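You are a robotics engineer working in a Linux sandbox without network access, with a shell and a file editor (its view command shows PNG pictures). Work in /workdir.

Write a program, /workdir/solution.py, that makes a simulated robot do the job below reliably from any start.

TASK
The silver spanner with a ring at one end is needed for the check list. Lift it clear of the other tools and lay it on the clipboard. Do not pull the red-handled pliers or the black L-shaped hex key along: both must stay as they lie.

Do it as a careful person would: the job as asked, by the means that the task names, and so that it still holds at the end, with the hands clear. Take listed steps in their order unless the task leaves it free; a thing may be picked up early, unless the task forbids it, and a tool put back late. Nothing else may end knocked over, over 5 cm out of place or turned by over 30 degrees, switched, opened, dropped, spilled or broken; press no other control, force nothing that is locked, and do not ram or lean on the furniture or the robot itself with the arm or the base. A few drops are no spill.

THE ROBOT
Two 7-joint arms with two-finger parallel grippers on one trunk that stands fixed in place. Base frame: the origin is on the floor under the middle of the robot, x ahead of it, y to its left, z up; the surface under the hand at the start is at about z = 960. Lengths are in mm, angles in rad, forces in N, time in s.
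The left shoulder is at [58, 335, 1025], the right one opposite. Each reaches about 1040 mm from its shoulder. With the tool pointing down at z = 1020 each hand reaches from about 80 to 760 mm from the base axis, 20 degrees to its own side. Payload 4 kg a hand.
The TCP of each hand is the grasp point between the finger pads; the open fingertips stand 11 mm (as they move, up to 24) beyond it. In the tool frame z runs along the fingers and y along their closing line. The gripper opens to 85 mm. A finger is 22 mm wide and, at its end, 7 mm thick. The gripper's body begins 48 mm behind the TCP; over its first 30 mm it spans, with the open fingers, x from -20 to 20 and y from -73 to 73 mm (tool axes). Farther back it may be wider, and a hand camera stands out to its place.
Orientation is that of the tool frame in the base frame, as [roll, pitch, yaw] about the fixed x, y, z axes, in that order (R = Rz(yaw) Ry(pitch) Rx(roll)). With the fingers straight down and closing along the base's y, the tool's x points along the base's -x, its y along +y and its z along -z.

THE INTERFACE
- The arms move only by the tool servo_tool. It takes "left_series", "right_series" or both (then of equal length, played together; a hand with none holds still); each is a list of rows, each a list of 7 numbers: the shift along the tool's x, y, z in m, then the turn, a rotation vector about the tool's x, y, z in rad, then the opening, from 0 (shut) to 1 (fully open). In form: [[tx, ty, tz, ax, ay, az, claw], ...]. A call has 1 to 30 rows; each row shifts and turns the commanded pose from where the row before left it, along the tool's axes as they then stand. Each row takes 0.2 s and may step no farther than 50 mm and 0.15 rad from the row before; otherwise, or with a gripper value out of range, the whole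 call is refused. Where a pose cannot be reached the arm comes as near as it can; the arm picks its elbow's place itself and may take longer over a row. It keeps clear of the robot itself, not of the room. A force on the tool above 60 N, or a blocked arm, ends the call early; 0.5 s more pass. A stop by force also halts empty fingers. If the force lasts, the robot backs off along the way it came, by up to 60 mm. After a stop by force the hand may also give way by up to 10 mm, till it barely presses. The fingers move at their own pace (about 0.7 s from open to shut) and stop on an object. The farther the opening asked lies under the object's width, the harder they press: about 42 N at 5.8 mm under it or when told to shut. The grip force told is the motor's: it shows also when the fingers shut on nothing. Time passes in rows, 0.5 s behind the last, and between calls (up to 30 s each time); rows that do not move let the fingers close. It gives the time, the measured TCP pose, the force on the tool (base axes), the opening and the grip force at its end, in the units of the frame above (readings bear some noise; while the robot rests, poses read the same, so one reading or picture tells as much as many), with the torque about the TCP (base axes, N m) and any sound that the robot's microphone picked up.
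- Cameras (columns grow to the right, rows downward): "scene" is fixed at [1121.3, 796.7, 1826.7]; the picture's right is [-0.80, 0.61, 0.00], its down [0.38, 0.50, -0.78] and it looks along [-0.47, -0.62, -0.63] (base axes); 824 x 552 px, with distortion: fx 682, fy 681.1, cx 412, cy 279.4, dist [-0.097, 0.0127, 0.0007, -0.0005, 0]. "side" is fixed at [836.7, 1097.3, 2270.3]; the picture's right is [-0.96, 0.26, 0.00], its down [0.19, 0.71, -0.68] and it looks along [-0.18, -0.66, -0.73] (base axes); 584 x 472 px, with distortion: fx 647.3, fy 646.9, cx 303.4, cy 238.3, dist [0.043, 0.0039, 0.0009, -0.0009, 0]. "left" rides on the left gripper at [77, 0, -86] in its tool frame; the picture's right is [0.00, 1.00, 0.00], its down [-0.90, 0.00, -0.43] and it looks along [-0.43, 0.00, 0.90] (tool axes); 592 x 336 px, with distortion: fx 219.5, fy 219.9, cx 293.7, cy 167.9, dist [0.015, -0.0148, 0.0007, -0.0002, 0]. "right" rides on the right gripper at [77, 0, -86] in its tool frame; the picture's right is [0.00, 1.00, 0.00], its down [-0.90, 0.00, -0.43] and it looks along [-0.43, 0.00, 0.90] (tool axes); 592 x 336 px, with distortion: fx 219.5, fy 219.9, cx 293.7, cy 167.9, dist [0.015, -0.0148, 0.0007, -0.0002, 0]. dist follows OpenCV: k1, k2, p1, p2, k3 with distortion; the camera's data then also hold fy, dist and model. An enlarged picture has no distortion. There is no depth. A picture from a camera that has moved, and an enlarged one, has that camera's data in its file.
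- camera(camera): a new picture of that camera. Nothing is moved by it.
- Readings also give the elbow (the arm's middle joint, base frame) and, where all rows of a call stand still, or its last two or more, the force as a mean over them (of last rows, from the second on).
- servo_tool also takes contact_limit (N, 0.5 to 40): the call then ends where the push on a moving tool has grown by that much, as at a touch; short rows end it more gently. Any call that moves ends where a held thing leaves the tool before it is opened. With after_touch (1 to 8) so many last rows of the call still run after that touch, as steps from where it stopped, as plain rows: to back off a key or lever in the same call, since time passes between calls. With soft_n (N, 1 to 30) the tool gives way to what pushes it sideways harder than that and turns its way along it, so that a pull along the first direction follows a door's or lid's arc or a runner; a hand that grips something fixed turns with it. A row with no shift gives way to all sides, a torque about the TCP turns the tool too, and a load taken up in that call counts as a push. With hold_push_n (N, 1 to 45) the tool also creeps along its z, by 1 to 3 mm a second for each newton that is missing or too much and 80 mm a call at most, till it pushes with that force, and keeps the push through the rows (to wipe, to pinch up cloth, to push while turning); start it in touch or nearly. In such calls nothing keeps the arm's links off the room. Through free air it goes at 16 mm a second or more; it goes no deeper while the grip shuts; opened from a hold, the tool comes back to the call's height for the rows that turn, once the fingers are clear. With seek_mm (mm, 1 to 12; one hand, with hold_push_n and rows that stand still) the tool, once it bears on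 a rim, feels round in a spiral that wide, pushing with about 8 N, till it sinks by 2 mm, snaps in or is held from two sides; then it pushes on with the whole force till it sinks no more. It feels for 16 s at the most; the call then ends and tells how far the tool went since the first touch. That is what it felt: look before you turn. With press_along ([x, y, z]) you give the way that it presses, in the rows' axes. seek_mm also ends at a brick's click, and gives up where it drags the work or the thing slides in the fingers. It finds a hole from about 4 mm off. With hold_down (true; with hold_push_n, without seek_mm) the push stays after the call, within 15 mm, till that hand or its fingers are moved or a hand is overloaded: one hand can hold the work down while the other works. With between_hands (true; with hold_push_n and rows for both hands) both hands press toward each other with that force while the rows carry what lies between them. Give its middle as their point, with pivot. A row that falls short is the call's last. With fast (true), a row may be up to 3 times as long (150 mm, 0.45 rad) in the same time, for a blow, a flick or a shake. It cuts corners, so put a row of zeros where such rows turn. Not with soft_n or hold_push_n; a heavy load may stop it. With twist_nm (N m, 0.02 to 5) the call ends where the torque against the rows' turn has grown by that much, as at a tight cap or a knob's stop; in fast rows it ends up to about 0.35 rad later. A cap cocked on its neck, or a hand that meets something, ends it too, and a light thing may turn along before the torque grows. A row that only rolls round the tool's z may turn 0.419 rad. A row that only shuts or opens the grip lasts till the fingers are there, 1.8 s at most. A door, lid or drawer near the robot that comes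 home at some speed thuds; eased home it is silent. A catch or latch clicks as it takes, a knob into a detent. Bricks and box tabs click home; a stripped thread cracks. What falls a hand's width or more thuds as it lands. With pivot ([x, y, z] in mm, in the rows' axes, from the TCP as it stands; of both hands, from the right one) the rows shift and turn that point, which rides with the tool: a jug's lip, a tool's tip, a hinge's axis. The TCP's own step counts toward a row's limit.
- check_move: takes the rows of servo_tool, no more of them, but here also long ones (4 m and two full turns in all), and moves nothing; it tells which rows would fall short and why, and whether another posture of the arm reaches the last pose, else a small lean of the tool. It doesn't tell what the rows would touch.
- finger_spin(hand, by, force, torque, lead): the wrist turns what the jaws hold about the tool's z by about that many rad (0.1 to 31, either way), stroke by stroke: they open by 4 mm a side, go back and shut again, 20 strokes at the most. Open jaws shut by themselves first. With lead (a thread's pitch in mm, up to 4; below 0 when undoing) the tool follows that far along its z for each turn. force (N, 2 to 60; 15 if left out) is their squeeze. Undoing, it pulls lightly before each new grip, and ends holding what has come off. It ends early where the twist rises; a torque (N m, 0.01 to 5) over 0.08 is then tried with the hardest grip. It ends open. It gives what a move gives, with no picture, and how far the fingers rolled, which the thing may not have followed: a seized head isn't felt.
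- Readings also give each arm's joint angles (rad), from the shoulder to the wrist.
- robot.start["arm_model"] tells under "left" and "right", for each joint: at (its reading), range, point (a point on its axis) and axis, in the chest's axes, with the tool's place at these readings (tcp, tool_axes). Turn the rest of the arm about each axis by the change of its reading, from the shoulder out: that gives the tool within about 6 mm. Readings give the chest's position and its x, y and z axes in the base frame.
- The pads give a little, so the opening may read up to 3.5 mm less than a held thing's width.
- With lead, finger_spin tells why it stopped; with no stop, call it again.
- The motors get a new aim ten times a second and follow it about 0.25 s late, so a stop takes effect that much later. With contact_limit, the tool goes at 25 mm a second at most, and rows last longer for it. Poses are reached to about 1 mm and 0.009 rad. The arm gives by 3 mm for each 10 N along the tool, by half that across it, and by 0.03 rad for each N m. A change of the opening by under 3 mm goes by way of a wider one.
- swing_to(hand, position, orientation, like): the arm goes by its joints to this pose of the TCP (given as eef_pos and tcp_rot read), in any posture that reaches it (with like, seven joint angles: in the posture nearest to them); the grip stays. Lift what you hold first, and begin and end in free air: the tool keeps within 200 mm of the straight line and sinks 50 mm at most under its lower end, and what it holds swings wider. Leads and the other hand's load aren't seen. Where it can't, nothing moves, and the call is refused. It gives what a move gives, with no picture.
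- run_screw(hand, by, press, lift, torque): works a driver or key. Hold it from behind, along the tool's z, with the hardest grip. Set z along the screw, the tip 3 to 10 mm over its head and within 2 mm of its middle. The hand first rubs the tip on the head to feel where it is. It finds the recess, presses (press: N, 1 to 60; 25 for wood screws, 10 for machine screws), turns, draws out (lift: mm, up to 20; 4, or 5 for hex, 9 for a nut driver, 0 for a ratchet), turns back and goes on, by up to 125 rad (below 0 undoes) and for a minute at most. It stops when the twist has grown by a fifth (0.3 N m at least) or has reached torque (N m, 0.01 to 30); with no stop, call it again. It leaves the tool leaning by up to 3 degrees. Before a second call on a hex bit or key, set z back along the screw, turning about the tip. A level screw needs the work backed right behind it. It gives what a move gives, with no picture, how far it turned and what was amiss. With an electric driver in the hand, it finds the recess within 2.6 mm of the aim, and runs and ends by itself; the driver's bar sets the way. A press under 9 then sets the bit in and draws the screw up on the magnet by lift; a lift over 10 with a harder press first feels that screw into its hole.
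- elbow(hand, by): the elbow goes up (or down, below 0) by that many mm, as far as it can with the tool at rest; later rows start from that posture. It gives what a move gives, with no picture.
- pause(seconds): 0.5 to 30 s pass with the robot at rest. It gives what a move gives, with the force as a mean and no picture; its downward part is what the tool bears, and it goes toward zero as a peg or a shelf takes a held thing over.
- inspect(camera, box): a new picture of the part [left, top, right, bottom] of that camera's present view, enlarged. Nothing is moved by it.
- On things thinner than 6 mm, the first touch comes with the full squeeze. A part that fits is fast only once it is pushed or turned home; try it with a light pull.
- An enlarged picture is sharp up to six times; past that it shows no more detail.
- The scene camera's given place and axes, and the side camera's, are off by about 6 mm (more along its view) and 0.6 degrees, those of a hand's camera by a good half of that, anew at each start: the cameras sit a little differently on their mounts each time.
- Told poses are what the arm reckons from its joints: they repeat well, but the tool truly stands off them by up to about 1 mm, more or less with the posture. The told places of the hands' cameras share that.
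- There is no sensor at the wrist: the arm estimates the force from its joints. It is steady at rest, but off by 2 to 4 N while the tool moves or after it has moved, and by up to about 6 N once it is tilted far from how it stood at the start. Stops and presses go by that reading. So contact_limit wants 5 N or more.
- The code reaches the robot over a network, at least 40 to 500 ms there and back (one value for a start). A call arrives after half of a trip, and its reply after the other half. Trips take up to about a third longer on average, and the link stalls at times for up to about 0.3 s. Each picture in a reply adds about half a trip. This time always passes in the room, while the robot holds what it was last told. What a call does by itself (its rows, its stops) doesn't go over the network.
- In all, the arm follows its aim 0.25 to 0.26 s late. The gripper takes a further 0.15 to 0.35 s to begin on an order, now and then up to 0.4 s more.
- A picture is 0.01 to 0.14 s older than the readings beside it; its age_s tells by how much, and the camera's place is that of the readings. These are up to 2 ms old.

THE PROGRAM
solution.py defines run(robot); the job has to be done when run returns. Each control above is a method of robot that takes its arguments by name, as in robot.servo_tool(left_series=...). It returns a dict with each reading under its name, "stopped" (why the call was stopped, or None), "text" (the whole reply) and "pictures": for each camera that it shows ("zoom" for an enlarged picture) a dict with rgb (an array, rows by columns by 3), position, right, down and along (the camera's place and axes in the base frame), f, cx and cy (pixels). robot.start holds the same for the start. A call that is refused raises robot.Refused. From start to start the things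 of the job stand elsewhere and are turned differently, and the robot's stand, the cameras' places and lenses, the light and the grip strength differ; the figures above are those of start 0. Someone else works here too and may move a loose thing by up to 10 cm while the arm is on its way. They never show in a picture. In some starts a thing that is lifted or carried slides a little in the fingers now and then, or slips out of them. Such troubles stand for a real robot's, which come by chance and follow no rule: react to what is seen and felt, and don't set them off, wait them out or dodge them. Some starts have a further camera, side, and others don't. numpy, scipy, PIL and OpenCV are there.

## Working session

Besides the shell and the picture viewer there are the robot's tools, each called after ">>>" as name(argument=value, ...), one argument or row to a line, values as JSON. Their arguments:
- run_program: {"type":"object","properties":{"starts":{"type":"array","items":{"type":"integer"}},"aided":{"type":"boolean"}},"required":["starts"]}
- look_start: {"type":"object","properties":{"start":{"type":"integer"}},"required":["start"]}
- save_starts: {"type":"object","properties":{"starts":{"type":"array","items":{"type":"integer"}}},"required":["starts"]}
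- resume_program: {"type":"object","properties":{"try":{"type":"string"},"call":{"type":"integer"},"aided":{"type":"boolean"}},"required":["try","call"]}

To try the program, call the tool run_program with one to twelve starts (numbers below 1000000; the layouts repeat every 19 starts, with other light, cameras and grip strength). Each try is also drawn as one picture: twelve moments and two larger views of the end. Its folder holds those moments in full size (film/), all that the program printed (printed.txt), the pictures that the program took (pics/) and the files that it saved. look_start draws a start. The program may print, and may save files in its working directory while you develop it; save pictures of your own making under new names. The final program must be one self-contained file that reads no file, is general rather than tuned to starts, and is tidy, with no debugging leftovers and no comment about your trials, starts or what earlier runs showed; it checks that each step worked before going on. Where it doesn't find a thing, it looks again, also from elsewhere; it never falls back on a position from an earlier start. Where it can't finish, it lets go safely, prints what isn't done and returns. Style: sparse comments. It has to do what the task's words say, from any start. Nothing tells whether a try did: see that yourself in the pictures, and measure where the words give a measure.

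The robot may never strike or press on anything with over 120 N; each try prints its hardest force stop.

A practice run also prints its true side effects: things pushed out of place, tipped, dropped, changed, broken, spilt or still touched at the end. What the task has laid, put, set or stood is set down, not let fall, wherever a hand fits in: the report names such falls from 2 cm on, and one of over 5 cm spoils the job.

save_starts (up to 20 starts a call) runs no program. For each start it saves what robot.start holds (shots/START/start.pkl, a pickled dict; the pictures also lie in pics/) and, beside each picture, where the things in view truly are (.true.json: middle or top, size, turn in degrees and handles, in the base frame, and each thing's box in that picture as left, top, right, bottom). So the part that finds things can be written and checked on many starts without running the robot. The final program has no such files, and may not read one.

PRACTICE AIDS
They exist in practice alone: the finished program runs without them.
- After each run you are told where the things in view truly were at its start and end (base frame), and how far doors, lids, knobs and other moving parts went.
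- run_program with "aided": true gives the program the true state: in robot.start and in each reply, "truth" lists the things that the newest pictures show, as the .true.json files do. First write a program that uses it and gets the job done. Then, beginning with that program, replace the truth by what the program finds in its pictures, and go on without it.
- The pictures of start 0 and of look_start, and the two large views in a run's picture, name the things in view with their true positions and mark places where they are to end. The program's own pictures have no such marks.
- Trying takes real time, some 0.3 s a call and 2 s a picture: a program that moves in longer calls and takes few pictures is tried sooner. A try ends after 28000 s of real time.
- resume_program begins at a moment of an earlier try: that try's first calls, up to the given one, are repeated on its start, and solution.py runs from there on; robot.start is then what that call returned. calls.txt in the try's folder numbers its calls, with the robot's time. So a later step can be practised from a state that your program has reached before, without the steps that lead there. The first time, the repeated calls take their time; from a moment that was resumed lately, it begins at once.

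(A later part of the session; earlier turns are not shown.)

```bash
cd /workdir && cat dev/c_arm.py dev/d_job.py dev/z_log.py
```

```text
# ---------------------------------------------------------------- motion
# A pose is [x, y, z, yaw, roll, lean] of the middle of the fingertips. The camera stands out
# toward yaw; the hand rolls about that level line and leans away from the camera.

EASINGS = np.radians(sorted(([0, 0, 0, 0, roll, lean] for roll in range(-30, 31) for lean in range(-30, 31, 2)),
                            key=lambda e: e[4] ** 2 + 6 * e[5] ** 2))


def axes(poses):
    return Rot.from_euler("ZXY", poses[..., 3:] * [1, 1, -1]).as_matrix() @ DOWN


def frame_of(pose):
    return Frame(pose[:3], axes(pose))


def raised(pose, by):
    return pose + [0, 0, by, 0, 0, 0]


def view_of(point, yaw, height):
    """The pose from which the hand camera looks straight down on a point of the cabinet's top."""
    pose = np.array([point[0], point[1], TABLE + height, yaw, 0, CAMERA_TILT])
    pose[:3] -= axes(pose) @ CAMERA
    return pose


def spaced(start, end, step, turn_step):
    count = max(np.linalg.norm(end[:3] - start[:3]) / step, np.abs(end[3:] - start[3:]).sum() / turn_step, 1)
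    return list(np.linspace(start, end, int(np.ceil(count)) + 1)[1:])


class Arm:
    def __init__(self, robot, side):
        self.robot, self.side, self.reply = robot, side, robot.start
        model = robot.start["arm_model"][side]
        chest = Frame(robot.start["chest position"], np.array(robot.start["chest axes"]).T)
        joints = chest.to_base([model["point"][1], model["point"][3], model["point"][5], model["tcp"]])
        self.shoulder = joints[0]
        self.upper_arm, self.forearm, self.hand = np.linalg.norm(np.diff(joints, axis=0), axis=1) + [0, 0, TIP]
        self.claw = min(self.width / FULL_OPEN, 1.0)
        self.camera_error = np.zeros(3)
        self.cabinet = None

    @property
    def width(self):
        return self.reply[f"{self.side}_width"]

    @property
    def holding(self):
        return self.claw == 0 and self.width > 8

    @property
    def tool(self):
        return Frame(self.reply[f"{self.side}_eef_pos"],
                     Rot.from_euler("xyz", self.reply[f"{self.side}_tcp_rot"]).as_matrix())

    @property
    def pose(self):
        tool = self.tool
        angles = Rot.from_matrix(tool.R @ DOWN).as_euler("ZXY") * [1, 1, -1]
        return self.unwound(np.r_[tool.to_base([0, 0, TIP]), angles])

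    def twist(self, poses):
        """The wrist's turn from its middle, where the camera points away from the shoulder."""
        return wrap(poses[..., 3] - heading(poses[..., :3] - self.shoulder))

    def unwound(self, pose):
        return np.r_[pose[:3], heading(pose[:3] - self.shoulder) + self.twist(pose), pose[4:]]

    def skeleton(self, poses):
        """Points along the forearm and hand with the elbow up, and whether each pose is within reach."""
        R = axes(poses)
        wrist = poses[:, :3] - self.hand * R[..., 2]
        span = np.linalg.norm(wrist - self.shoulder, axis=1, keepdims=True)
        out = (wrist - self.shoulder) / span
        along = np.minimum((self.upper_arm ** 2 - self.forearm ** 2 + span ** 2) / (2 * span), self.upper_arm)
        elbow = self.shoulder + along * out + np.sqrt(self.upper_arm ** 2 - along ** 2) * unit(UP - out * out[:, 2:])
        bend = np.arccos(np.clip((unit(wrist - elbow) * R[..., 2]).sum(axis=1), -1, 1))
        within = (span[:, 0] < self.upper_arm + self.forearm - 12) & (bend < 1.93) & (np.abs(self.twist(poses)) < 2.6)
        camera = poses[:, :3] + R @ (CAMERA * [0.6, 0, 1])
        palm = poses[:, :3] - 100 * R[..., 2]
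        points = np.concatenate([np.linspace(elbow, wrist, 12), np.linspace(wrist, palm, 10), camera[None]])
        return points, within

    def feasible(self, poses, margin=ARM_MARGIN):
        points, within = self.skeleton(poses)
        _, y, z = np.moveaxis(self.cabinet.to_local(points), -1, 0)
        from_shelf = np.hypot(np.maximum(y - SHELF_EDGE, 0), np.maximum(SHELF_HEIGHT - z, 0))
        return within & (np.minimum(from_shelf, y - WALL).min(axis=0) > ARM_RADIUS + margin)

    def eased(self, pose):
        """The nearest tilt of this pose that is within reach and clear of the shelf, or None."""
        if self.feasible(pose[None])[0]:
            return pose
        good = self.feasible(pose + EASINGS)
        return pose + EASINGS[good.argmax()] if good.any() else None

    def play(self, poses, **options):
        frames = [frame_of(pose) @ Frame([0, 0, -TIP]) for pose in poses]
        steps = [a.inverse() @ b for a, b in zip(frames, frames[1:])]
        rows = [[*(s.p / 1000).tolist(), *Rot.from_matrix(s.R).as_rotvec().tolist(), self.claw] for s in steps]
        for end in range(len(rows), 0, -30)[::-1]:
            self.reply = self.robot.servo_tool(**{f"{self.side}_series": rows[max(end - 30, 0):end]}, **options)
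            reached = np.linalg.norm(self.tool.p - frames[end].p) < 8
            if self.reply["stopped"] or not reached:
                log("stop", str(self.reply["stopped"])[:75], len(rows), reached, np.round(self.reply[f"{self.side}_force"], 1))
                return False
        return True

    def route(self, goals, step):
        """Straight lines through the goals, with the hand tilted wherever the shelf requires it."""
        path = [self.pose]
        for goal in goals:
            for pose in spaced(path[-1], self.unwound(goal), 25, 0.2):
                pose = self.eased(pose)
                if pose is None:
                    raise Retry("a place is out of the arm's reach")
                path += spaced(path[-1], pose, step, np.clip(step / 200, 0.02, 0.12))
        return path

    def move(self, *goals, step=25):
        if not self.play(self.route(goals, step)):
            raise Retry(self.reply["stopped"] or "the arm fell short")

    def lower(self, pose, depth):
        """Feels its way to the pose and on down by depth. Tells whether it touched something."""
        path = self.route([pose], 2)
        path += spaced(path[-1], raised(path[-1], -depth), 1, 0.02)
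        if self.play(path, contact_limit=TOUCH):
            return False
        if not self.reply["stopped"]:
            raise Retry("the arm fell short")
        return True

    def rise(self, by):
        self.play([self.pose, raised(self.pose, by)])

    def grip(self, width):
        self.claw = width / FULL_OPEN
        self.play([self.pose, self.pose])

    def swing(self, pose):
        """Goes to the pose by the joints, which leaves the elbow up and the wrist unwound."""
        tool = frame_of(pose) @ Frame([0, 0, -TIP])
        like = [-heading(pose[:3] - self.shoulder), 0.1, 0, 1.4, 0, 1.5, -self.twist(pose)]
        try:
            self.reply = self.robot.swing_to(hand=self.side, position=tool.p.tolist(), like=[float(q) for q in like],
                                             orientation=Rot.from_matrix(tool.R).as_euler("xyz").tolist())
        except self.robot.Refused:
            self.play([self.pose] + spaced(self.pose, self.unwound(pose), 25, 0.1))

    def placed(self, picture):
        """A picture of the hand camera, with the camera's place taken from the fingers' own."""
        position = self.tool.to_base(CAMERA + [0, 0, TIP] + self.camera_error)
        return dict(picture, position=position, tool=self.tool, width=self.width)

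    def look(self):
        self.reply = self.robot.pause(seconds=0.5)
        return self.placed(self.robot.camera(camera=self.side)["pictures"][self.side])


# ---------------------------------------------------------------- the job

def lies_on(spanner, sheet, margin, off_centre):
    ends = sheet.to_local(spanner.to_base([[SPANNER_HALF, 0, 0], [-SPANNER_HALF, 0, 0]]))[:, :2]
    return (np.abs(ends) < SHEET / 2 - margin).all() and np.linalg.norm(ends.mean(axis=0)) < off_centre


def aside(yaw):
    """The level direction toward which a hand at this yaw tips when it rolls."""
    return np.array([np.sin(yaw), -np.cos(yaw), 0])


def grip_pose(spanner, place, side, roll, lean):
    """The pose in which the fingers straddle the shank, their lower corners just below it."""
    yaw = heading(side * spanner.R[:, 0])
    point = spanner.to_base([place + side * HALF_FINGER * np.sin(lean), 0, 0])
    above_shank = HALF_FINGER * np.sin(lean) - (SPANNER_Z - FLOOR)
    return np.r_[point + above_shank * UP + (above_shank + 1) * np.tan(roll) * aside(yaw), yaw, roll, lean]


class Job:
    def __init__(self, robot):
        self.robot = robot
        self.arms = [Arm(robot, side) for side in ("left", "right")]
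        self.fixed_cameras = [name for name in robot.start["pictures"] if name not in ("left", "right")]
        self.arm = self.idle = self.home = None
        self.cabinet = self.sheet = self.spanner = None
        self.held = None  # the spanner's frame, seen from the fingertips
        self.source = None  # the pose at which it was gripped
        self.failed_places = []

    def fixed_pictures(self):
        return [self.robot.camera(camera=name)["pictures"][name] for name in self.fixed_cameras]

    def locate_cabinet(self):
        """Finds the cabinet, and confirms it with a look from where the nearer hand stands."""
        first = self.robot.start["pictures"]
        pictures = [first[name] for name in self.fixed_cameras] + [arm.placed(first[arm.side]) for arm in self.arms]
        for _ in range(4):
            cabinet = find_cabinet(pictures)
            log("cabinet", cabinet)
            if cabinet is None:
                for arm in self.arms:
                    twisted = arm.pose - [0, 0, 0, np.copysign(0.6, arm.twist(arm.pose)), 0, 0]
                    arm.play([arm.pose] + spaced(arm.pose, twisted, 25, 0.1))
                    pictures.append(arm.look())
                continue
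            arm, self.idle = sorted(self.arms, key=lambda arm: np.linalg.norm(arm.shoulder - cabinet.p))
            if arm is self.arm:
                self.cabinet = arm.cabinet = cabinet
                return
            out = (arm.pose[:3] - arm.shoulder) * [1, 1, 0]
            x, y, _ = arm.shoulder + out * min(1, 380 / np.linalg.norm(out))
            self.arm, self.home = arm, np.array([x, y, TABLE + 190, heading(cabinet.p - [x, y, 0]), 0, 0.6])
            arm.swing(self.home)
            pictures.append(arm.look())
        raise GiveUp("the tool cabinet wasn't found")

    def park_idle_arm(self):
        start, front = self.idle.pose, np.r_[self.cabinet.R[:, 1], 0, 0, 0]
        if (np.abs(self.cabinet.to_local(start[:3])[:2]) < MAT / 2 + 110).all():
            inward = (self.idle.shoulder - start[:3]) * [1, 1, 0]
            inward *= np.clip(1 - 240 / np.linalg.norm(inward), 0, 0.45)
            off_shelf, parked = start + 20 * front, start + 40 * front + np.r_[inward, 0, 0, 0]
            self.idle.play([start] + spaced(start, off_shelf, 10, 0.1) + spaced(off_shelf, parked, 25, 0.1))

    def survey(self):
        """Hand-camera pictures from one place over the cabinet after another."""
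        for x, y, height in ((0, 90, 300), (-170, 110, 260), (170, 110, 260), (170, -20, 240), (-170, -20, 240)):
            view = view_of(self.cabinet.to_base([x, y, 0]), heading(-self.cabinet.R[:, 1]), height)
            if self.arm.eased(view) is not None:
                self.arm.move(view)
                yield self.arm.look()

    def locate_sheet(self):
        for picture in self.survey():
            sheet = find_sheet([picture], self.cabinet) or find_sheet([picture] + self.fixed_pictures(), self.cabinet)
            log("sheet", sheet)
            if sheet:
                return sheet
        raise GiveUp("the clipboard wasn't found")

    def calibrate_camera(self):
        """Measures the hand camera's error from the fingertips, seen against the white sheet."""
        arm, front = self.arm, self.cabinet.R[:, 1]
        arm.grip(22)
        for shift in (30, -20, 60):
            view = view_of(self.sheet.p + shift * front, heading(-front), 230)
            if arm.eased(view) is not None:
                arm.move(view)
                error = camera_error(arm.look())
                if error is not None:
                    arm.camera_error = error
                    return

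    def spanner_guesses(self):
        if self.spanner:
            yield self.spanner
        for picture in chain(self.survey(), self.fixed_pictures()):
            guess = find_spanner(picture, self.cabinet, self.cabinet, MAT / 2)
            log("guess", guess)
            if guess.quality > 0.4:
                yield guess

    def locate_spanner(self):
        """Looks straight down on each likely place till the spanner is plainly seen. Returns that picture."""
        arm = self.arm
        for guess in self.spanner_guesses():
            for _ in range(3):
                views = [view_of(guess.p, heading(side * guess.R[:, 0]), 215) for side in (1, -1)]
                views = [arm.unwound(view) for view in views if arm.eased(view) is not None]
                if not views:
                    break
                near = [view for view in views if abs(view[3] - arm.pose[3]) < 2]
                arm.move((near or views)[0])
                picture, aim = arm.look(), guess
                guess = find_spanner(picture, self.cabinet, aim, (200, 160))
                log("look", guess)
                if guess.quality > 0.5 and guess.seen > 0.8 and np.linalg.norm(guess.p - aim.p) < 40:
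                    self.spanner = guess
                    return picture
                if guess.quality < 0.5 and aim is self.spanner:
                    self.topple(picture)
                if guess.quality < 0.4:
                    break
        raise GiveUp("the spanner wasn't found")

    def topple(self, picture):
        """If the spanner has come to stand on its edge, tips it over with the fingertips above the tray's rim."""
        arm = self.arm
        seen = find_spanner(picture, self.cabinet, self.spanner, (200, 50), ON_EDGE_OUTLINE)
        log("edge", seen)
        if seen.quality < 0.62:
            return
        self.spanner = seen.levelled().at_height(RIM + 8)
        pose = grip_pose(self.spanner, 0, *self.plan_grip(0))
        arm.grip(28)
        self.hover(pose, 40)
        if not arm.lower(pose, 0):
            arm.play(spaced(pose, pose + np.r_[24 * free_side(picture, seen), 0, 0, 0], 2, 0.1), contact_limit=TOUCH)
        raise Retry("the spanner stood on its edge")

    def measure_height(self, picture):
        """Gets the spanner's height and tilt from this picture and a second one from beside it."""
        arm, first = self.arm, self.spanner
        across = aside(arm.pose[3])
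        arm.move(arm.pose + np.r_[across * np.copysign(60, across @ (arm.shoulder - first.p)), 0, 0, 0])
        other = arm.look()
        second = find_spanner(other, self.cabinet, first, (130, 60))
        spanner = triangulate([picture, other], [first, second])
        log("stereo", second, spanner)
        excess, tilt = spanner.p[2] - SPANNER_Z, abs(spanner.R[2, 0])
        if second.quality < 0.45 or first.R[:, 0] @ second.R[:, 0] < 0.9 or not -15 < excess < 40:
            self.spanner = None
            raise Retry("the spanner isn't where it was")
        if self.source is None and excess < 14 and tilt < 0.06:
            # It still lies flat in the tray, so the excess is the camera's own error.
            arm.camera_error += excess * unit(SIGHT)
            excess = 0
        self.spanner = spanner.at_height(SPANNER_Z).levelled() if abs(excess) < 3 and tilt < 0.06 else spanner

    def cheapest_feasible(self, poses, cost):
        """The cheapest of these poses that the arm can come down to and rise from, and its cost."""
        arm, idle = self.arm, self.idle.skeleton(self.idle.pose[None])[0][:, 0]
        good = np.flatnonzero(arm.feasible(raised(poses, 8)))
        for i in good[np.argsort(cost[good])][:300]:
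            above = arm.eased(raised(poses[i], LIFT))
            if above is not None and abs(above[5] - poses[i, 5]) < 0.06:
                points = arm.skeleton(np.array([poses[i], above]))[0].reshape(-1, 1, 3)
                if np.linalg.norm(points - idle, axis=-1).min() > 2.6 * ARM_RADIUS:
                    return poses[i], cost[i]
        return None, np.inf

    def plan_laying(self, held, yaw):
        """The best pose for laying the spanner level near the middle of the sheet, and its cost."""
        along = DOWN @ held.R[:, 0] * np.sign(held.R[0, 0])
        lean = np.clip(-np.arctan2(along[2], along[0]), -0.25, 1.0)
        shifts, turns, rolls = np.arange(-45, 46, 15), np.arange(-180, 180, 15), np.arange(-16, 17, 2)
        x, y, spin, roll = np.array(list(product(shifts, shifts, turns, rolls))).T
        cost = (x ** 2 + y ** 2) / 30 ** 2 + (spin / 70) ** 2 + (roll / 8) ** 2
        poses = np.column_stack([self.sheet.at_height(SPANNER_Z).to_base(np.c_[x, y, 0 * x]),
                                 yaw + np.radians(spin), np.radians(roll), lean + 0 * x])
        R = axes(poses)
        poses[:, :3] -= R @ held.p
        poses[:, 2] = np.maximum(poses[:, 2], FLOOR + HALF_FINGER * abs(np.sin(lean)))
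        ends = np.abs(np.c_[x, y]) + SPANNER_HALF * np.abs(R @ held.R[:, 0] @ self.sheet.R)[:, :2]
        inside = (ends < SHEET / 2 - [14, 40]).all(axis=1) & (cost < 9)
        return self.cheapest_feasible(poses[inside], cost[inside])

    def plan_grip(self, place):
        """The camera's side, roll and lean that serve best for both the grip and the laying."""
        plan, least = None, np.inf
        rolls = np.radians(np.arange(-5, 6))
        for lean, side in product(np.radians(np.arange(0, 56, 5)), (1, -1)):
            poses = np.array([grip_pose(self.spanner, place, side, roll, lean) for roll in rolls])
            cost = (rolls / 0.06) ** 2 + (lean / 0.4) ** 2 + 0.2 * abs(wrap(poses[0, 3] - self.arm.pose[3]))
            pose, cost = self.cheapest_feasible(poses, cost)
            if cost < least:
                cost += self.plan_laying(frame_of(pose).inverse() @ self.spanner, pose[3])[1]
            if cost < least:
                plan, least = (side, pose[4], lean), cost
        if plan is None:
            raise GiveUp("the arm can't reach both the spanner and the clipboard")
        log("plan", np.round(plan, 2), "place", place)
        return plan

    def hover(self, pose, height):
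        """Goes above a grip pose, keeping the shank in line between the fingers."""
        roll = self.arm.route([raised(pose, height)], 25)[-1][4]
        self.arm.move(np.r_[pose[:3] + height * (UP + np.tan(roll) * aside(pose[3])), pose[3], roll, pose[5]],
                      step=height / 3)

    def aim(self):
        seen = fit_spanner(self.arm.look(), self.spanner, (5, 3, 0, 0, 0, 0.02))
        log("refit", seen)
        if seen.quality < 0.45:
            raise Retry("the spanner isn't where it was")
        self.spanner = seen

    def close_round(self, pose, shank):
        """Feels down to a grip pose and shuts the fingers. Tells whether they hold the spanner alone."""
        arm = self.arm
        arm.move(raised(pose, 24), step=4)
        for _ in range(2):
            touched = arm.lower(raised(pose, 8), 14)
            log("touch", touched, np.round(arm.pose - pose, 2))
            if arm.pose[2] < pose[2] + 2.6 + 12 * abs(arm.pose[4]):
                if touched:
                    arm.rise(0.8)
                arm.grip(0)
                seen = fit_spanner(arm.look(), self.spanner, (3, 2, 2, 0, 0.015, 0.02))
                log("width", arm.width, seen)
                return abs(arm.width - shank) < 4 and seen.quality > 0.35
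        return False

    def pick_up(self, picture):
        arm = self.arm
        self.measure_height(picture)
        place = min(grip_places(picture, self.spanner), key=lambda x: sum(
            np.linalg.norm(self.spanner.to_base([x, 0, 0]) - failed) < 12 for failed in self.failed_places))
        plan = self.plan_grip(place)
        shank = 2 * np.interp(place, *SHANK.T)
        arm.grip(shank + 8 + 3 * (len(self.failed_places) % 3))
        for height in (70, 30):
            self.hover(grip_pose(self.spanner, place, *plan), height)
            self.aim()
        if not self.close_round(grip_pose(self.spanner, place, *plan), shank):
            self.failed_places.append(self.spanner.to_base([place, 0, 0]))
            raise Retry("the fingers didn't get round the spanner alone")
        self.source = arm.pose
        self.held = frame_of(arm.pose).inverse() @ self.spanner
        self.held.p[1] = 0
        self.carry(raised(arm.pose, LIFT), step=8)

    def carry(self, *goals, step=15):
        """Moves the spanner, then looks how it lies in the fingers."""
        arm = self.arm
        arm.move(*goals, step=step)
        picture, tips = arm.look(), frame_of(arm.pose)
        if not arm.holding:
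            raise Retry("the spanner slipped out of the fingers")
        same = fit_spanner(picture, tips @ self.held, (3, 1, 2, 0, 0.015, 0.01))
        slid = fit_spanner(picture, tips @ self.held, (12, 1, 4, 0, 0.15, 0.01))
        log("held", arm.width, tips @ self.held, same, slid)
        if slid.quality > 0.45 and slid.evidence > same.evidence + 0.04:
            self.held = tips.inverse() @ slid
        return picture

    def take_to_sheet(self, away):
        """Carries the spanner till it hangs level over the sheet as last seen. Returns the pose for laying it."""
        arm = self.arm
        for leg in range(5):
            pose, _ = self.plan_laying(self.held, arm.pose[3])
            if pose is None:
                raise Retry("the clipboard is out of reach with this grip")
            log("lay", np.round(pose, 2))
            above, lane = raised(pose, LIFT), []
            if leg == 0:
                # Leaving along its own length, the spanner never hangs over the other tools.
                along = self.spanner.levelled().R[:, 0]
                length = np.clip((above[:3] - arm.pose[:3]) @ along, -140, 140)
                lane = [np.r_[arm.pose[:3] + length * along + 0.1 * abs(length) * away, arm.pose[3:5], above[5]]]
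            picture = self.carry(*lane, above)
            sheet = find_sheet([picture] + self.fixed_pictures(), self.cabinet)
            log("sheet", sheet)
            self.sheet = sheet or self.sheet
            planned = frame_of(pose) @ self.held
            if lies_on(planned, self.sheet, 6, 60) and abs(planned.R[2, 0]) < 0.06:
                return pose
        raise Retry("the spanner couldn't be brought over the clipboard")

    def set_down(self, pose):
        arm = self.arm
        for _ in range(3):
            touched = arm.lower(raised(pose, 8), 22)
            log("down", touched, np.round(arm.pose - pose, 2), arm.width)
            if arm.pose[2] < pose[2] + 8 or not arm.holding:
                break
        if not arm.holding and arm.pose[2] > pose[2] + 15:
            raise Retry("the spanner slipped out of the fingers")
        arm.rise(1 + 4 * abs(np.sin(pose[4])))
        self.let_go()

    def let_go(self):
        """Opens the fingers a little, lifts them above the things and only then opens them wide."""
        arm = self.arm
        if self.held is not None:
            self.spanner, self.held = frame_of(arm.pose) @ self.held, None
        if arm.claw == 0:
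            arm.grip(arm.width + 7)
        if arm.pose[2] < FLOOR + 55:
            arm.move(raised(arm.pose, FLOOR + 60 - arm.pose[2]), step=10)
        if arm.claw < 1:
            arm.grip(FULL_OPEN)

    def empty_hand(self):
        """Puts a spanner that is still held back where it was, and opens the hand above the things."""
        if self.held is not None and self.arm.holding:
            self.arm.move(raised(self.source, LIFT), step=15)
            self.set_down(self.source)
        else:
            self.let_go()

    def work(self):
        self.locate_cabinet()
        self.park_idle_arm()
        self.sheet = self.locate_sheet()
        self.calibrate_camera()
        laid = False
        for _ in range(16):
            try:
                self.empty_hand()
                picture = self.locate_spanner()
                if laid:
                    self.sheet = find_sheet([picture], self.cabinet) or self.locate_sheet()
                    log("check", self.sheet)
                    if lies_on(self.spanner, self.sheet, 0, 85):
                        return
                    laid = False
                    raise Retry("the spanner doesn't lie well on the clipboard")
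                self.pick_up(picture)
                self.set_down(self.take_to_sheet(free_side(picture, self.spanner)))
                laid = True
            except Retry as trouble:
                print(f"Trying again: {trouble}.")
        raise GiveUp("too many attempts failed")

    def withdraw(self):
        for _ in range(3):
            try:
                self.empty_hand()
                self.arm.move(self.home)
                return
            except (Retry, self.robot.Refused) as trouble:
                print(f"The hand isn't clear yet: {trouble}.")


def run(robot):
    job = Job(robot)
    try:
        job.work()
        print("The spanner lies on the clipboard.")
    except (GiveUp, Retry, robot.Refused) as trouble:
        print(f"Not done, the spanner isn't known to lie on the clipboard: {trouble}.")
    if job.cabinet:
        job.withdraw()


def log(*a):
    def f(x):
        if isinstance(x, Frame):
            s = "(%.1f %.1f %.1f y%.1f p%.2f" % (*x.p, np.degrees(heading(x.R[:, 0])), x.R[2, 0])
            if hasattr(x, "evidence"):
                s += " e%.2f q%.2f s%.2f" % (x.evidence, x.quality, x.seen)
            return s + ")"
        if isinstance(x, np.ndarray):
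            return " ".join("%g" % v for v in x)
        return x
    with open("log.txt", "a") as out:
        print(*map(f, a), file=out)
```

>>> run_program(
  starts=[24,25,26,27,28,29,30,31,33,21],
)

```text
start 24: the program ran to its end; ended at 291 s after 198 calls; force stops 0; side effects: none; picture: runs/017_start24/film.png
truly, at the start (base frame, mm): spanner middle [457.0, 160.0, 968.0], turned -135.0 degrees; clipboard middle [733.0, 316.0, 969.0], turned 6.0 degrees; pliers middle [482.0, 133.0, 972.0], turned -135.0 degrees; hex key middle [425.0, 192.0, 966.0], turned -135.0 degrees; blue carry tray middle [457.0, 160.0, 972.0], turned -135.0 degrees; green parts bin middle [646.0, 47.0, 1413.0], turned -135.0 degrees
truly, at the end (base frame, mm): spanner middle [721.0, 323.0, 968.0], turned -82.0 degrees; clipboard middle [733.0, 316.0, 969.0], turned 6.0 degrees; pliers middle [482.0, 133.0, 972.0], turned -135.0 degrees; hex key middle [425.0, 192.0, 966.0], turned -135.0 degrees; blue carry tray middle [457.0, 160.0, 972.0], turned -135.0 degrees; top tool cabinet drawer middle [602.0, 317.0, 872.0], slid to 0.0 (shut 0.0, open 375.0)
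truly, parts that move: top tool cabinet drawer slides from 0 (shut) to 375 (open) mm: 0 at the start, 0 to 0 on the way, 0 at the end; second tool cabinet drawer slides from 0 (shut) to 375 (open) mm: 0 at the start, 0 to 0 on the way, 0 at the end; third tool cabinet drawer slides from 0 (shut) to 375 (open) mm: 0 at the start, 0 to 0 on the way, 0 at the end; fourth tool cabinet drawer slides from 0 (shut) to 375 (open) mm: 0 at the start, 0 to 0 on the way, 0 at the end
Trying again: the spanner slipped out of the fingers.
Trying again: the spanner slipped out of the fingers.
Trying again: the spanner slipped out of the fingers.
Trying again: the spanner slipped out of the fingers.
Trying again: the spanner slipped out of the fingers.
The spanner lies on the clipboard.

start 25: the program ran to its end; ended at 106 s after 54 calls; force stops 0; side effects: none; picture: runs/017_start25/film.png
truly, at the start (base frame, mm): spanner middle [376.0, 8.0, 968.0], turned -135.0 degrees; clipboard middle [653.0, 182.0, 969.0], turned -35.0 degrees; pliers middle [402.0, -18.0, 972.0], turned -135.0 degrees; hex key middle [344.0, 40.0, 966.0], turned -135.0 degrees; blue carry tray middle [376.0, 8.0, 972.0], turned -135.0 degrees; green parts bin middle [575.0, -94.0, 1413.0], turned -135.0 degrees; top tool cabinet drawer middle [531.0, 176.0, 872.0], slid to 0.0 (shut 0.0, open 375.0); black parts bin middle [730.0, 62.0, 1413.0], turned -135.0 degrees
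truly, at the end (base frame, mm): spanner middle [639.0, 185.0, 968.0], turned -150.0 degrees; clipboard middle [653.0, 182.0, 969.0], turned -35.0 degrees; pliers middle [402.0, -18.0, 972.0], turned -135.0 degrees; hex key middle [344.0, 40.0, 966.0], turned -135.0 degrees; blue carry tray middle [376.0, 8.0, 972.0], turned -135.0 degrees; top tool cabinet drawer middle [531.0, 176.0, 872.0], slid to 0.0 (shut 0.0, open 375.0); green parts bin middle [575.0, -94.0, 1413.0], turned -135.0 degrees
truly, parts that move: top tool cabinet drawer slides from 0 (shut) to 375 (open) mm: 0 at the start, 0 to 0 on the way, 0 at the end; second tool cabinet drawer slides from 0 (shut) to 375 (open) mm: 0 at the start, 0 to 0 on the way, 0 at the end; third tool cabinet drawer slides from 0 (shut) to 375 (open) mm: 0 at the start, 0 to 0 on the way, 0 at the end; fourth tool cabinet drawer slides from 0 (shut) to 375 (open) mm: 0 at the start, 0 to 0 on the way, 0 at the end
The spanner lies on the clipboard.

start 26: the program ran to its end; ended at 95 s after 54 calls; force stops 0; side effects: none; picture: runs/017_start26/film.png
truly, at the start (base frame, mm): spanner middle [428.0, 61.0, 968.0], turned -135.0 degrees; clipboard middle [671.0, 272.0, 969.0], turned 140.0 degrees; pliers middle [454.0, 34.0, 972.0], turned -135.0 degrees; hex key middle [397.0, 93.0, 966.0], turned -135.0 degrees; blue carry tray middle [429.0, 61.0, 972.0], turned -135.0 degrees; green parts bin middle [610.0, -59.0, 1413.0], turned -135.0 degrees; top tool cabinet drawer middle [567.0, 211.0, 872.0], slid to 0.0 (shut 0.0, open 375.0)
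truly, at the end (base frame, mm): spanner middle [681.0, 286.0, 968.0], turned -135.0 degrees; clipboard middle [671.0, 272.0, 969.0], turned 140.0 degrees; pliers middle [454.0, 34.0, 972.0], turned -135.0 degrees; hex key middle [397.0, 93.0, 966.0], turned -135.0 degrees; blue carry tray middle [429.0, 61.0, 972.0], turned -135.0 degrees; top tool cabinet drawer middle [567.0, 211.0, 872.0], slid to 0.0 (shut 0.0, open 375.0)
truly, parts that move: top tool cabinet drawer slides from 0 (shut) to 375 (open) mm: 0 at the start, 0 to 0 on the way, 0 at the end; second tool cabinet drawer slides from 0 (shut) to 375 (open) mm: 0 at the start, 0 to 0 on the way, 0 at the end; third tool cabinet drawer slides from 0 (shut) to 375 (open) mm: 0 at the start, 0 to 0 on the way, 0 at the end; fourth tool cabinet drawer slides from 0 (shut) to 375 (open) mm: 0 at the start, 0 to 0 on the way, 0 at the end
The spanner lies on the clipboard.

start 27: the program ran to its end; ended at 104 s after 54 calls; force stops 0; side effects: none; picture: runs/017_start27/film.png
truly, at the start (base frame, mm): spanner middle [403.0, 92.0, 968.0], turned -135.0 degrees; clipboard middle [658.0, 226.0, 969.0], turned -128.0 degrees; pliers middle [428.0, 65.0, 972.0], turned -135.0 degrees; hex key middle [371.0, 124.0, 966.0], turned -135.0 degrees; blue carry tray middle [403.0, 92.0, 972.0], turned -135.0 degrees; green parts bin middle [575.0, -94.0, 1413.0], turned -135.0 degrees; top tool cabinet drawer middle [531.0, 176.0, 872.0], slid to 0.0 (shut 0.0, open 375.0); black parts bin middle [730.0, 62.0, 1413.0], turned -135.0 degrees; second tool cabinet drawer middle [531.0, 176.0, 779.0], slid to 0.0 (shut 0.0, open 375.0)
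truly, at the end (base frame, mm): spanner middle [655.0, 223.0, 968.0], turned -150.0 degrees; clipboard middle [658.0, 226.0, 969.0], turned -128.0 degrees; pliers middle [429.0, 65.0, 972.0], turned -135.0 degrees; hex key middle [371.0, 124.0, 966.0], turned -135.0 degrees; blue carry tray middle [403.0, 92.0, 972.0], turned -135.0 degrees; top tool cabinet drawer middle [531.0, 176.0, 872.0], slid to 0.0 (shut 0.0, open 375.0); green parts bin middle [575.0, -94.0, 1413.0], turned -135.0 degrees
truly, parts that move: top tool cabinet drawer slides from 0 (shut) to 375 (open) mm: 0 at the start, 0 to 0 on the way, 0 at the end; second tool cabinet drawer slides from 0 (shut) to 375 (open) mm: 0 at the start, 0 to 0 on the way, 0 at the end; third tool cabinet drawer slides from 0 (shut) to 375 (open) mm: 0 at the start, 0 to 0 on the way, 0 at the end; fourth tool cabinet drawer slides from 0 (shut) to 375 (open) mm: 0 at the start, 0 to 0 on the way, 0 at the end
The spanner lies on the clipboard.

start 28: the program ran to its end; ended at 97 s after 54 calls; force stops 0; side effects: none; picture: runs/017_start28/film.png
truly, at the start (base frame, mm): spanner middle [397.0, 98.0, 968.0], turned -135.0 degrees; clipboard middle [670.0, 193.0, 969.0], turned 33.0 degrees; pliers middle [422.0, 71.0, 972.0], turned -135.0 degrees; hex key middle [365.0, 130.0, 966.0], turned -135.0 degrees; blue carry tray middle [397.0, 98.0, 972.0], turned -135.0 degrees; green parts bin middle [575.0, -94.0, 1413.0], turned -135.0 degrees; top tool cabinet drawer middle [531.0, 176.0, 872.0], slid to 0.0 (shut 0.0, open 375.0); second tool cabinet drawer middle [531.0, 176.0, 779.0], slid to 0.0 (shut 0.0, open 375.0); black parts bin middle [730.0, 62.0, 1413.0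], turned -135.0 degrees
truly, at the end (base frame, mm): spanner middle [667.0, 200.0, 968.0], turned -135.0 degrees; clipboard middle [670.0, 193.0, 969.0], turned 33.0 degrees; pliers middle [422.0, 71.0, 972.0], turned -135.0 degrees; hex key middle [365.0, 130.0, 966.0], turned -135.0 degrees; blue carry tray middle [397.0, 98.0, 972.0], turned -135.0 degrees; top tool cabinet drawer middle [531.0, 176.0, 872.0], slid to 0.0 (shut 0.0, open 375.0); green parts bin middle [575.0, -94.0, 1413.0], turned -135.0 degrees; second tool cabinet drawer middle [531.0, 176.0, 779.0], slid to 0.0 (shut 0.0, open 375.0)
truly, parts that move: top tool cabinet drawer slides from 0 (shut) to 375 (open) mm: 0 at the start, 0 to 0 on the way, 0 at the end; second tool cabinet drawer slides from 0 (shut) to 375 (open) mm: 0 at the start, 0 to 0 on the way, 0 at the end; third tool cabinet drawer slides from 0 (shut) to 375 (open) mm: 0 at the start, 0 to 0 on the way, 0 at the end; fourth tool cabinet drawer slides from 0 (shut) to 375 (open) mm: 0 at the start, 0 to 0 on the way, 0 at the end
The spanner lies on the clipboard.

start 29: the program ran to its end; ended at 94 s after 54 calls; force stops 0; side effects: none; picture: runs/017_start29/film.png
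truly, at the start (base frame, mm): spanner middle [494.0, 1.0, 968.0], turned -135.0 degrees; clipboard middle [695.0, 209.0, 969.0], turned -164.0 degrees; pliers middle [520.0, -26.0, 972.0], turned -135.0 degrees; hex key middle [462.0, 33.0, 966.0], turned -135.0 degrees; blue carry tray middle [495.0, 1.0, 972.0], turned -135.0 degrees; top tool cabinet drawer middle [531.0, 176.0, 872.0], slid to 0.0 (shut 0.0, open 375.0); green parts bin middle [575.0, -94.0, 1413.0], turned -135.0 degrees; second tool cabinet drawer middle [531.0, 176.0, 779.0], slid to 0.0 (shut 0.0, open 375.0); blue barrel cap middle [696.0, 63.0, 1369.0], turned 135.0 degrees; blue barrel cap middle [734.0, 25.0, 1369.0], turned 135.0 degrees; black parts bin middle [730.0, 62.0, 1413.0], turned -135.0 degrees
truly, at the end (base frame, mm): spanner middle [698.0, 204.0, 968.0], turned -105.0 degrees; clipboard middle [695.0, 209.0, 969.0], turned -163.0 degrees; pliers middle [520.0, -26.0, 972.0], turned -135.0 degrees; hex key middle [462.0, 33.0, 966.0], turned -135.0 degrees; blue carry tray middle [495.0, 1.0, 972.0], turned -135.0 degrees; top tool cabinet drawer middle [531.0, 176.0, 872.0], slid to 0.0 (shut 0.0, open 375.0); blue barrel cap middle [696.0, 63.0, 1369.0], turned 135.0 degrees; second tool cabinet drawer middle [531.0, 176.0, 779.0], slid to 0.0 (shut 0.0, open 375.0); green parts bin middle [575.0, -94.0, 1413.0], turned -135.0 degrees
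truly, parts that move: top tool cabinet drawer slides from 0 (shut) to 375 (open) mm: 0 at the start, 0 to 0 on the way, 0 at the end; second tool cabinet drawer slides from 0 (shut) to 375 (open) mm: 0 at the start, 0 to 0 on the way, 0 at the end; third tool cabinet drawer slides from 0 (shut) to 375 (open) mm: 0 at the start, 0 to 0 on the way, 0 at the end; fourth tool cabinet drawer slides from 0 (shut) to 375 (open) mm: 0 at the start, 0 to 0 on the way, 0 at the end
The spanner lies on the clipboard.

start 30: the program ran to its end; ended at 121 s after 76 calls; force stops 0; side effects: none; picture: runs/017_start30/film.png
truly, at the start (base frame, mm): spanner middle [491.0, 4.0, 968.0], turned -135.0 degrees; clipboard middle [750.0, 206.0, 969.0], turned -122.0 degrees; pliers middle [516.0, -23.0, 972.0], turned -135.0 degrees; hex key middle [459.0, 36.0, 966.0], turned -135.0 degrees; blue carry tray middle [491.0, 4.0, 972.0], turned -135.0 degrees; top tool cabinet drawer middle [531.0, 176.0, 872.0], slid to 0.0 (shut 0.0, open 375.0); green parts bin middle [575.0, -94.0, 1413.0], turned -135.0 degrees; push-in hose coupling middle [575.0, -134.0, 1368.0], turned 130.0 degrees
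truly, at the end (base frame, mm): spanner middle [747.0, 208.0, 968.0], turned -89.0 degrees; clipboard middle [750.0, 206.0, 969.0], turned -122.0 degrees; pliers middle [516.0, -23.0, 972.0], turned -135.0 degrees; hex key middle [459.0, 36.0, 966.0], turned -135.0 degrees; blue carry tray middle [491.0, 4.0, 972.0], turned -135.0 degrees; top tool cabinet drawer middle [531.0, 176.0, 872.0], slid to 0.0 (shut 0.0, open 375.0); second tool cabinet drawer middle [531.0, 176.0, 779.0], slid to 0.0 (shut 0.0, open 375.0)
truly, parts that move: top tool cabinet drawer slides from 0 (shut) to 375 (open) mm: 0 at the start, 0 to 0 on the way, 0 at the end; second tool cabinet drawer slides from 0 (shut) to 375 (open) mm: 0 at the start, 0 to 0 on the way, 0 at the end; third tool cabinet drawer slides from 0 (shut) to 375 (open) mm: 0 at the start, 0 to 0 on the way, 0 at the end; fourth tool cabinet drawer slides from 0 (shut) to 375 (open) mm: 0 at the start, 0 to 0 on the way, 0 at the end
Trying again: stopped in row 6 (left hand): the held thing left the tool; the commanded pose is now the measured one.
The spanner lies on the clipboard.

start 31: the program ran to its end; ended at 103 s after 54 calls; force stops 0; side effects: none; picture: runs/017_start31/film.png
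truly, at the start (base frame, mm): spanner middle [399.0, 166.0, 968.0], turned -135.0 degrees; clipboard middle [673.0, 347.0, 969.0], turned 135.0 degrees; pliers middle [425.0, 139.0, 972.0], turned -135.0 degrees; hex key middle [368.0, 198.0, 966.0], turned -135.0 degrees; blue carry tray middle [400.0, 166.0, 972.0], turned -135.0 degrees; green parts bin middle [575.0, -23.0, 1413.0], turned -135.0 degrees; top tool cabinet drawer middle [531.0, 247.0, 872.0], slid to 0.0 (shut 0.0, open 375.0)
truly, at the end (base frame, mm): spanner middle [678.0, 347.0, 968.0], turned -135.0 degrees; clipboard middle [673.0, 347.0, 969.0], turned 135.0 degrees; pliers middle [425.0, 139.0, 972.0], turned -135.0 degrees; hex key middle [368.0, 198.0, 966.0], turned -135.0 degrees; blue carry tray middle [400.0, 166.0, 972.0], turned -135.0 degrees; top tool cabinet drawer middle [531.0, 247.0, 872.0], slid to 0.0 (shut 0.0, open 375.0)
truly, parts that move: top tool cabinet drawer slides from 0 (shut) to 375 (open) mm: 0 at the start, 0 to 0 on the way, 0 at the end; second tool cabinet drawer slides from 0 (shut) to 375 (open) mm: 0 at the start, 0 to 0 on the way, 0 at the end; third tool cabinet drawer slides from 0 (shut) to 375 (open) mm: 0 at the start, 0 to 0 on the way, 0 at the end; fourth tool cabinet drawer slides from 0 (shut) to 375 (open) mm: 0 at the start, 0 to 0 on the way, 0 at the end
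The spanner lies on the clipboard.

start 33: the program ran to its end; ended at 98 s after 54 calls; force stops 0; side effects: none; picture: runs/017_start33/film.png
truly, at the start (base frame, mm): spanner middle [416.0, 49.0, 968.0], turned -135.0 degrees; clipboard middle [705.0, 183.0, 969.0], turned -116.0 degrees; pliers middle [442.0, 22.0, 972.0], turned -135.0 degrees; hex key middle [385.0, 81.0, 966.0], turned -135.0 degrees; blue carry tray middle [417.0, 49.0, 972.0], turned -135.0 degrees; push-in hose coupling middle [610.0, -98.0, 1368.0], turned 130.0 degrees; push-in hose coupling middle [630.0, -78.0, 1368.0], turned 145.0 degrees; green parts bin middle [610.0, -59.0, 1413.0], turned -135.0 degrees; top tool cabinet drawer middle [567.0, 211.0, 872.0], slid to 0.0 (shut 0.0, open 375.0)
truly, at the end (base frame, mm): spanner middle [690.0, 191.0, 968.0], turned -89.0 degrees; clipboard middle [705.0, 183.0, 969.0], turned -115.0 degrees; pliers middle [442.0, 22.0, 972.0], turned -135.0 degrees; hex key middle [385.0, 81.0, 966.0], turned -135.0 degrees; blue carry tray middle [417.0, 49.0, 972.0], turned -135.0 degrees; top tool cabinet drawer middle [567.0, 211.0, 872.0], slid to 0.0 (shut 0.0, open 375.0); push-in hose coupling middle [610.0, -98.0, 1368.0], turned 130.0 degrees
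truly, parts that move: top tool cabinet drawer slides from 0 (shut) to 375 (open) mm: 0 at the start, 0 to 0 on the way, 0 at the end; second tool cabinet drawer slides from 0 (shut) to 375 (open) mm: 0 at the start, 0 to 0 on the way, 0 at the end; third tool cabinet drawer slides from 0 (shut) to 375 (open) mm: 0 at the start, 0 to 0 on the way, 0 at the end; fourth tool cabinet drawer slides from 0 (shut) to 375 (open) mm: 0 at the start, 0 to 0 on the way, 0 at the end
The spanner lies on the clipboard.

start 21: the program ran to its end; ended at 298 s after 191 calls; force stops 0; side effects: none; picture: runs/017_start21/film.png
truly, at the start (base frame, mm): spanner middle [487.0, 8.0, 968.0], turned -135.0 degrees; clipboard middle [734.0, 235.0, 969.0], turned 33.0 degrees; pliers middle [513.0, -19.0, 972.0], turned -135.0 degrees; hex key middle [455.0, 40.0, 966.0], turned -135.0 degrees; blue carry tray middle [488.0, 8.0, 972.0], turned -135.0 degrees; green parts bin middle [575.0, -94.0, 1413.0], turned -135.0 degrees; top tool cabinet drawer middle [531.0, 176.0, 872.0], slid to 0.0 (shut 0.0, open 375.0); blue barrel cap middle [696.0, 63.0, 1369.0], turned 135.0 degrees; second tool cabinet drawer middle [531.0, 176.0, 779.0], slid to 0.0 (shut 0.0, open 375.0); blue barrel cap middle [734.0, 25.0, 1369.0], turned 135.0 degrees
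truly, at the end (base frame, mm): spanner middle [732.0, 237.0, 968.0], turned -84.0 degrees; clipboard middle [734.0, 235.0, 969.0], turned 33.0 degrees; pliers middle [513.0, -19.0, 972.0], turned -135.0 degrees; hex key middle [455.0, 40.0, 966.0], turned -135.0 degrees; blue carry tray middle [488.0, 8.0, 972.0], turned -135.0 degrees; top tool cabinet drawer middle [531.0, 176.0, 872.0], slid to 0.0 (shut 0.0, open 375.0); blue barrel cap middle [696.0, 63.0, 1369.0], turned 135.0 degrees; second tool cabinet drawer middle [531.0, 176.0, 779.0], slid to 0.0 (shut 0.0, open 375.0); green parts bin middle [575.0, -94.0, 1413.0], turned -135.0 degrees
truly, parts that move: top tool cabinet drawer slides from 0 (shut) to 375 (open) mm: 0 at the start, 0 to 0 on the way, 0 at the end; second tool cabinet drawer slides from 0 (shut) to 375 (open) mm: 0 at the start, 0 to 0 on the way, 0 at the end; third tool cabinet drawer slides from 0 (shut) to 375 (open) mm: 0 at the start, 0 to 0 on the way, 0 at the end; fourth tool cabinet drawer slides from 0 (shut) to 375 (open) mm: 0 at the start, 0 to 0 on the way, 0 at the end
Trying again: stopped in row 30 (left hand): the held thing left the tool; the commanded pose is now the measured one.
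Trying again: the fingers didn't get round the spanner alone.
Trying again: the fingers didn't get round the spanner alone.
Trying again: the fingers didn't get round the spanner alone.
Trying again: the fingers didn't get round the spanner alone.
Trying again: the fingers didn't get round the spanner alone.
Trying again: the fingers didn't get round the spanner alone.
The spanner lies on the clipboard.
```

```bash
cd /workdir && cat dev/lg.sh; sh dev/lg.sh runs/017_start24 | cut -c1-220 | head -120
```

```text
for d in "$@"; do echo "=== $d"; sed 's/stopped in row/row/; s/(left hand)://; s/the force on the tool changed by as mu[a-z ]*/TOUCH /' $d/log.txt | grep -E "${F:-.}" | cut -c1-200; done
=== runs/017_start24
cabinet (669.9 244.6 960.0 y45.3 p0.00)
cabinet (670.1 244.2 960.0 y45.3 p0.00)
sheet (738.5 303.8 963.5 y-174.0 p0.00 e0.40 q0.73 s0.76)
fingers 2.6 0 1.5 0.71
guess (461.9 162.4 985.0 y-135.9 p-0.07 e0.59 q0.79 s1.00)
look (455.8 159.3 976.2 y-135.8 p0.02 e0.54 q0.74 s1.00)
stereo (455.9 158.8 975.7 y-135.9 p0.01 e0.57 q0.83 s0.91) (455.4 158.9 977.1 y-135.8 p0.00)
clutter 7.8 7.3 6.4 5.1 4.2 3.5 2.8 2.1 1.3 0.8 1.3 1.8
plan 1 0 0.35 place 30.0
refit (456.5 159.5 968.5 y-135.8 p0.00 e0.62 q0.82 s1.00)
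refit (456.6 159.6 968.5 y-135.8 p0.00 e0.47 q0.85 s0.73)
stop row 20  TOUCH 22 True 0.6 -0.1 1.1
touch True -0.61 -0.05 0.8 -0 0 0
width 14.4 (458.1 158.6 968.3 y-137.2 p0.00 e0.24 q0.77 s0.42)
held 14.4 (456.0 160.1 1008.2 y-135.8 p-0.00) (457.5 159.2 1008.3 y-136.7 p0.00 e0.24 q0.78 s0.42) (455.4 159.2 996.7 y-135.8 p0.23 e0.28 q0.78 s0.48)
lay 737.77 269.6 969.16 -1.59 0.03 0.35
held 14.4 (737.6 304.8 1010.2 y-90.8 p-0.00) (737.8 304.0 1008.9 y-90.6 p0.00 e0.18 q0.67 s0.39) (738.6 302.8 998.1 y-91.6 p0.20 e0.22 q0.66 s0.48)
sheet (721.3 322.4 963.5 y-173.8 p0.00 e0.56 q0.76 s1.00)
stop row 1  the held thing left the tool; the commanded p 40 False 1.3 -1.3 -0.6
down True -0.26 0.41 22.94 0 0.02 0 0.0
look (739.8 302.0 968.2 y-90.4 p-0.02 e0.57 q0.77 s1.00)
stereo (740.1 301.4 968.9 y-90.4 p-0.03 e0.57 q0.77 s1.00) (739.7 301.6 970.1 y-90.4 p-0.03)
clutter 4.7 2.3 1.3 0.8 0.4 0.2 0.4 0.7 1.3 1.4 1.1 1.6
plan 1 0.03 0.26 place -8.0
refit (739.6 303.0 968.5 y-90.5 p0.00 e0.50 q0.70 s1.00)
refit (739.8 303.1 968.5 y-90.4 p0.00 e0.49 q0.69 s1.00)
stop row 21  TOUCH 22 True 1.6 1 1
touch True 0.35 0.7 1.49 0 -0 0
width 13.2 (740.8 303.0 968.3 y-90.9 p-0.01 e0.27 q0.67 s0.58)
look (743.6 306.5 967.8 y-90.3 p0.03 e0.58 q0.78 s1.00)
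look (743.8 305.5 968.3 y-90.2 p-0.02 e0.57 q0.77 s1.00)
stereo (744.2 304.1 969.0 y-89.6 p-0.05 e0.55 q0.75 s1.00) (743.6 305.0 970.5 y-90.1 p-0.02)
clutter 4.6 2.4 1.3 0.8 0.4 0.2 0.1 0.2 0.8 0.9 1 1.4
plan 1 0.03 0.26 place -4.0
refit (743.5 306.7 968.5 y-90.2 p0.00 e0.49 q0.69 s1.00)
refit (743.5 306.5 968.5 y-90.0 p0.00 e0.50 q0.70 s1.00)
stop row 20  TOUCH 23 True 3.3 0.5 1.5
touch True 0.54 0.95 1.71 -0 0 0
width 13.2 (744.8 306.6 968.3 y-90.6 p-0.00 e0.26 q0.68 s0.53)
look (746.1 309.3 968.0 y-88.7 p0.03 e0.57 q0.77 s1.00)
look (746.2 307.7 968.6 y-88.4 p-0.02 e0.57 q0.77 s1.00)
stereo (745.9 307.0 969.0 y-88.2 p-0.04 e0.55 q0.75 s1.00) (746.3 307.4 968.0 y-88.4 p-0.03)
clutter 4.1 2.2 1.2 0.6 0.3 0.1 0 0.1 0.4 0.7 0.9 1.3
plan 1 0.03 0.35 place -3.0
refit (746.0 309.0 968.5 y-88.5 p0.00 e0.52 q0.72 s1.00)
refit (745.8 308.8 968.5 y-88.5 p0.00 e0.52 q0.72 s1.00)
stop row 22  TOUCH 23 True -1.1 -1.7 0.5
touch True -0.5 -0.42 1.66 -0 -0 0.01
width 13.2 (747.4 309.5 967.7 y-89.5 p0.00 e0.28 q0.70 s0.56)
look (745.7 309.1 968.4 y-86.7 p-0.04 e0.57 q0.77 s1.00)
stereo (746.0 309.3 969.4 y-86.7 p-0.03 e0.55 q0.75 s1.00) (745.6 309.3 970.5 y-86.7 p-0.03)
clutter 4.4 2.5 1.1 0.6 0.3 0.1 0 0.1 0.4 0.6 0.9 1.3
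plan 1 0.03 0.26 place -2.0
refit (745.4 310.5 968.5 y-86.8 p0.00 e0.50 q0.70 s1.00)
refit (745.6 310.6 968.5 y-86.8 p0.00 e0.51 q0.71 s1.00)
stop row 21  TOUCH 22 True 1.6 0.2 1.6
touch True 0.95 0.37 1.49 0 0 0
width 13.2 (747.5 311.1 968.2 y-87.4 p-0.00 e0.25 q0.68 s0.52)
held 13.2 (746.6 310.5 1007.7 y-87.2 p-0.00) (746.7 310.3 1006.5 y-87.3 p0.00 e0.22 q0.62 s0.52) (746.9 309.8 1003.1 y-87.2 p0.02 e0.22 q0.57 s0.60)
lay 721.31 321.75 968.99 -1.52 0 0.26
look (731.1 323.1 965.4 y-83.0 p0.02 e0.54 q0.74 s1.00)
look (731.1 321.8 965.2 y-83.0 p0.00 e0.53 q0.73 s1.00)
stereo (731.6 322.9 966.2 y-83.5 p0.02 e0.51 q0.71 s1.00) (731.0 321.8 968.3 y-82.9 p-0.00)
clutter 4.8 3.4 3 2 1.2 1.5 0.9 0.4 0.6 1.4 2.2 2.7
plan 1 0 0.26 place 13.0
refit (730.9 322.7 968.5 y-82.8 p0.00 e0.44 q0.64 s1.00)
refit (730.7 323.4 968.5 y-83.1 p0.00 e0.50 q0.70 s1.00)
stop row 18  TOUCH 22 True 0.4 -0.9 2
touch True -0.38 0.64 1.25 -0 0 -0
width 13.7 (732.7 323.9 967.8 y-84.2 p-0.00 e0.21 q0.62 s0.50)
held 13.7 (730.7 323.6 1007.7 y-83.0 p-0.00) (732.5 324.3 1007.0 y-83.9 p-0.01 e0.21 q0.63 s0.49) (732.4 324.2 1004.7 y-83.8 p0.02 e0.21 q0.63 s0.50)
lay 723.07 307.18 968.31 -1.45 0 0.26
held 13.7 (720.9 322.1 1009.0 y-83.1 p0.00) (722.8 322.4 1006.5 y-83.9 p0.01 e0.22 q0.64 s0.50) (722.7 322.6 1005.8 y-83.9 p0.03 e0.22 q0.64 s0.51)
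sheet (721.3 321.5 963.5 y-174.1 p0.00 e0.53 q0.73 s1.00)
stop row 21  TOUCH 40 False 1.9 0.2 1.3
down True -0.36 0.64 0.01 -0 -0 0 13.7
look (721.8 321.9 965.2 y-82.9 p0.01 e0.53 q0.73 s1.00)
check (736.6 285.4 963.5 y-173.8 p0.00 e0.29 q0.78 s0.49)
```

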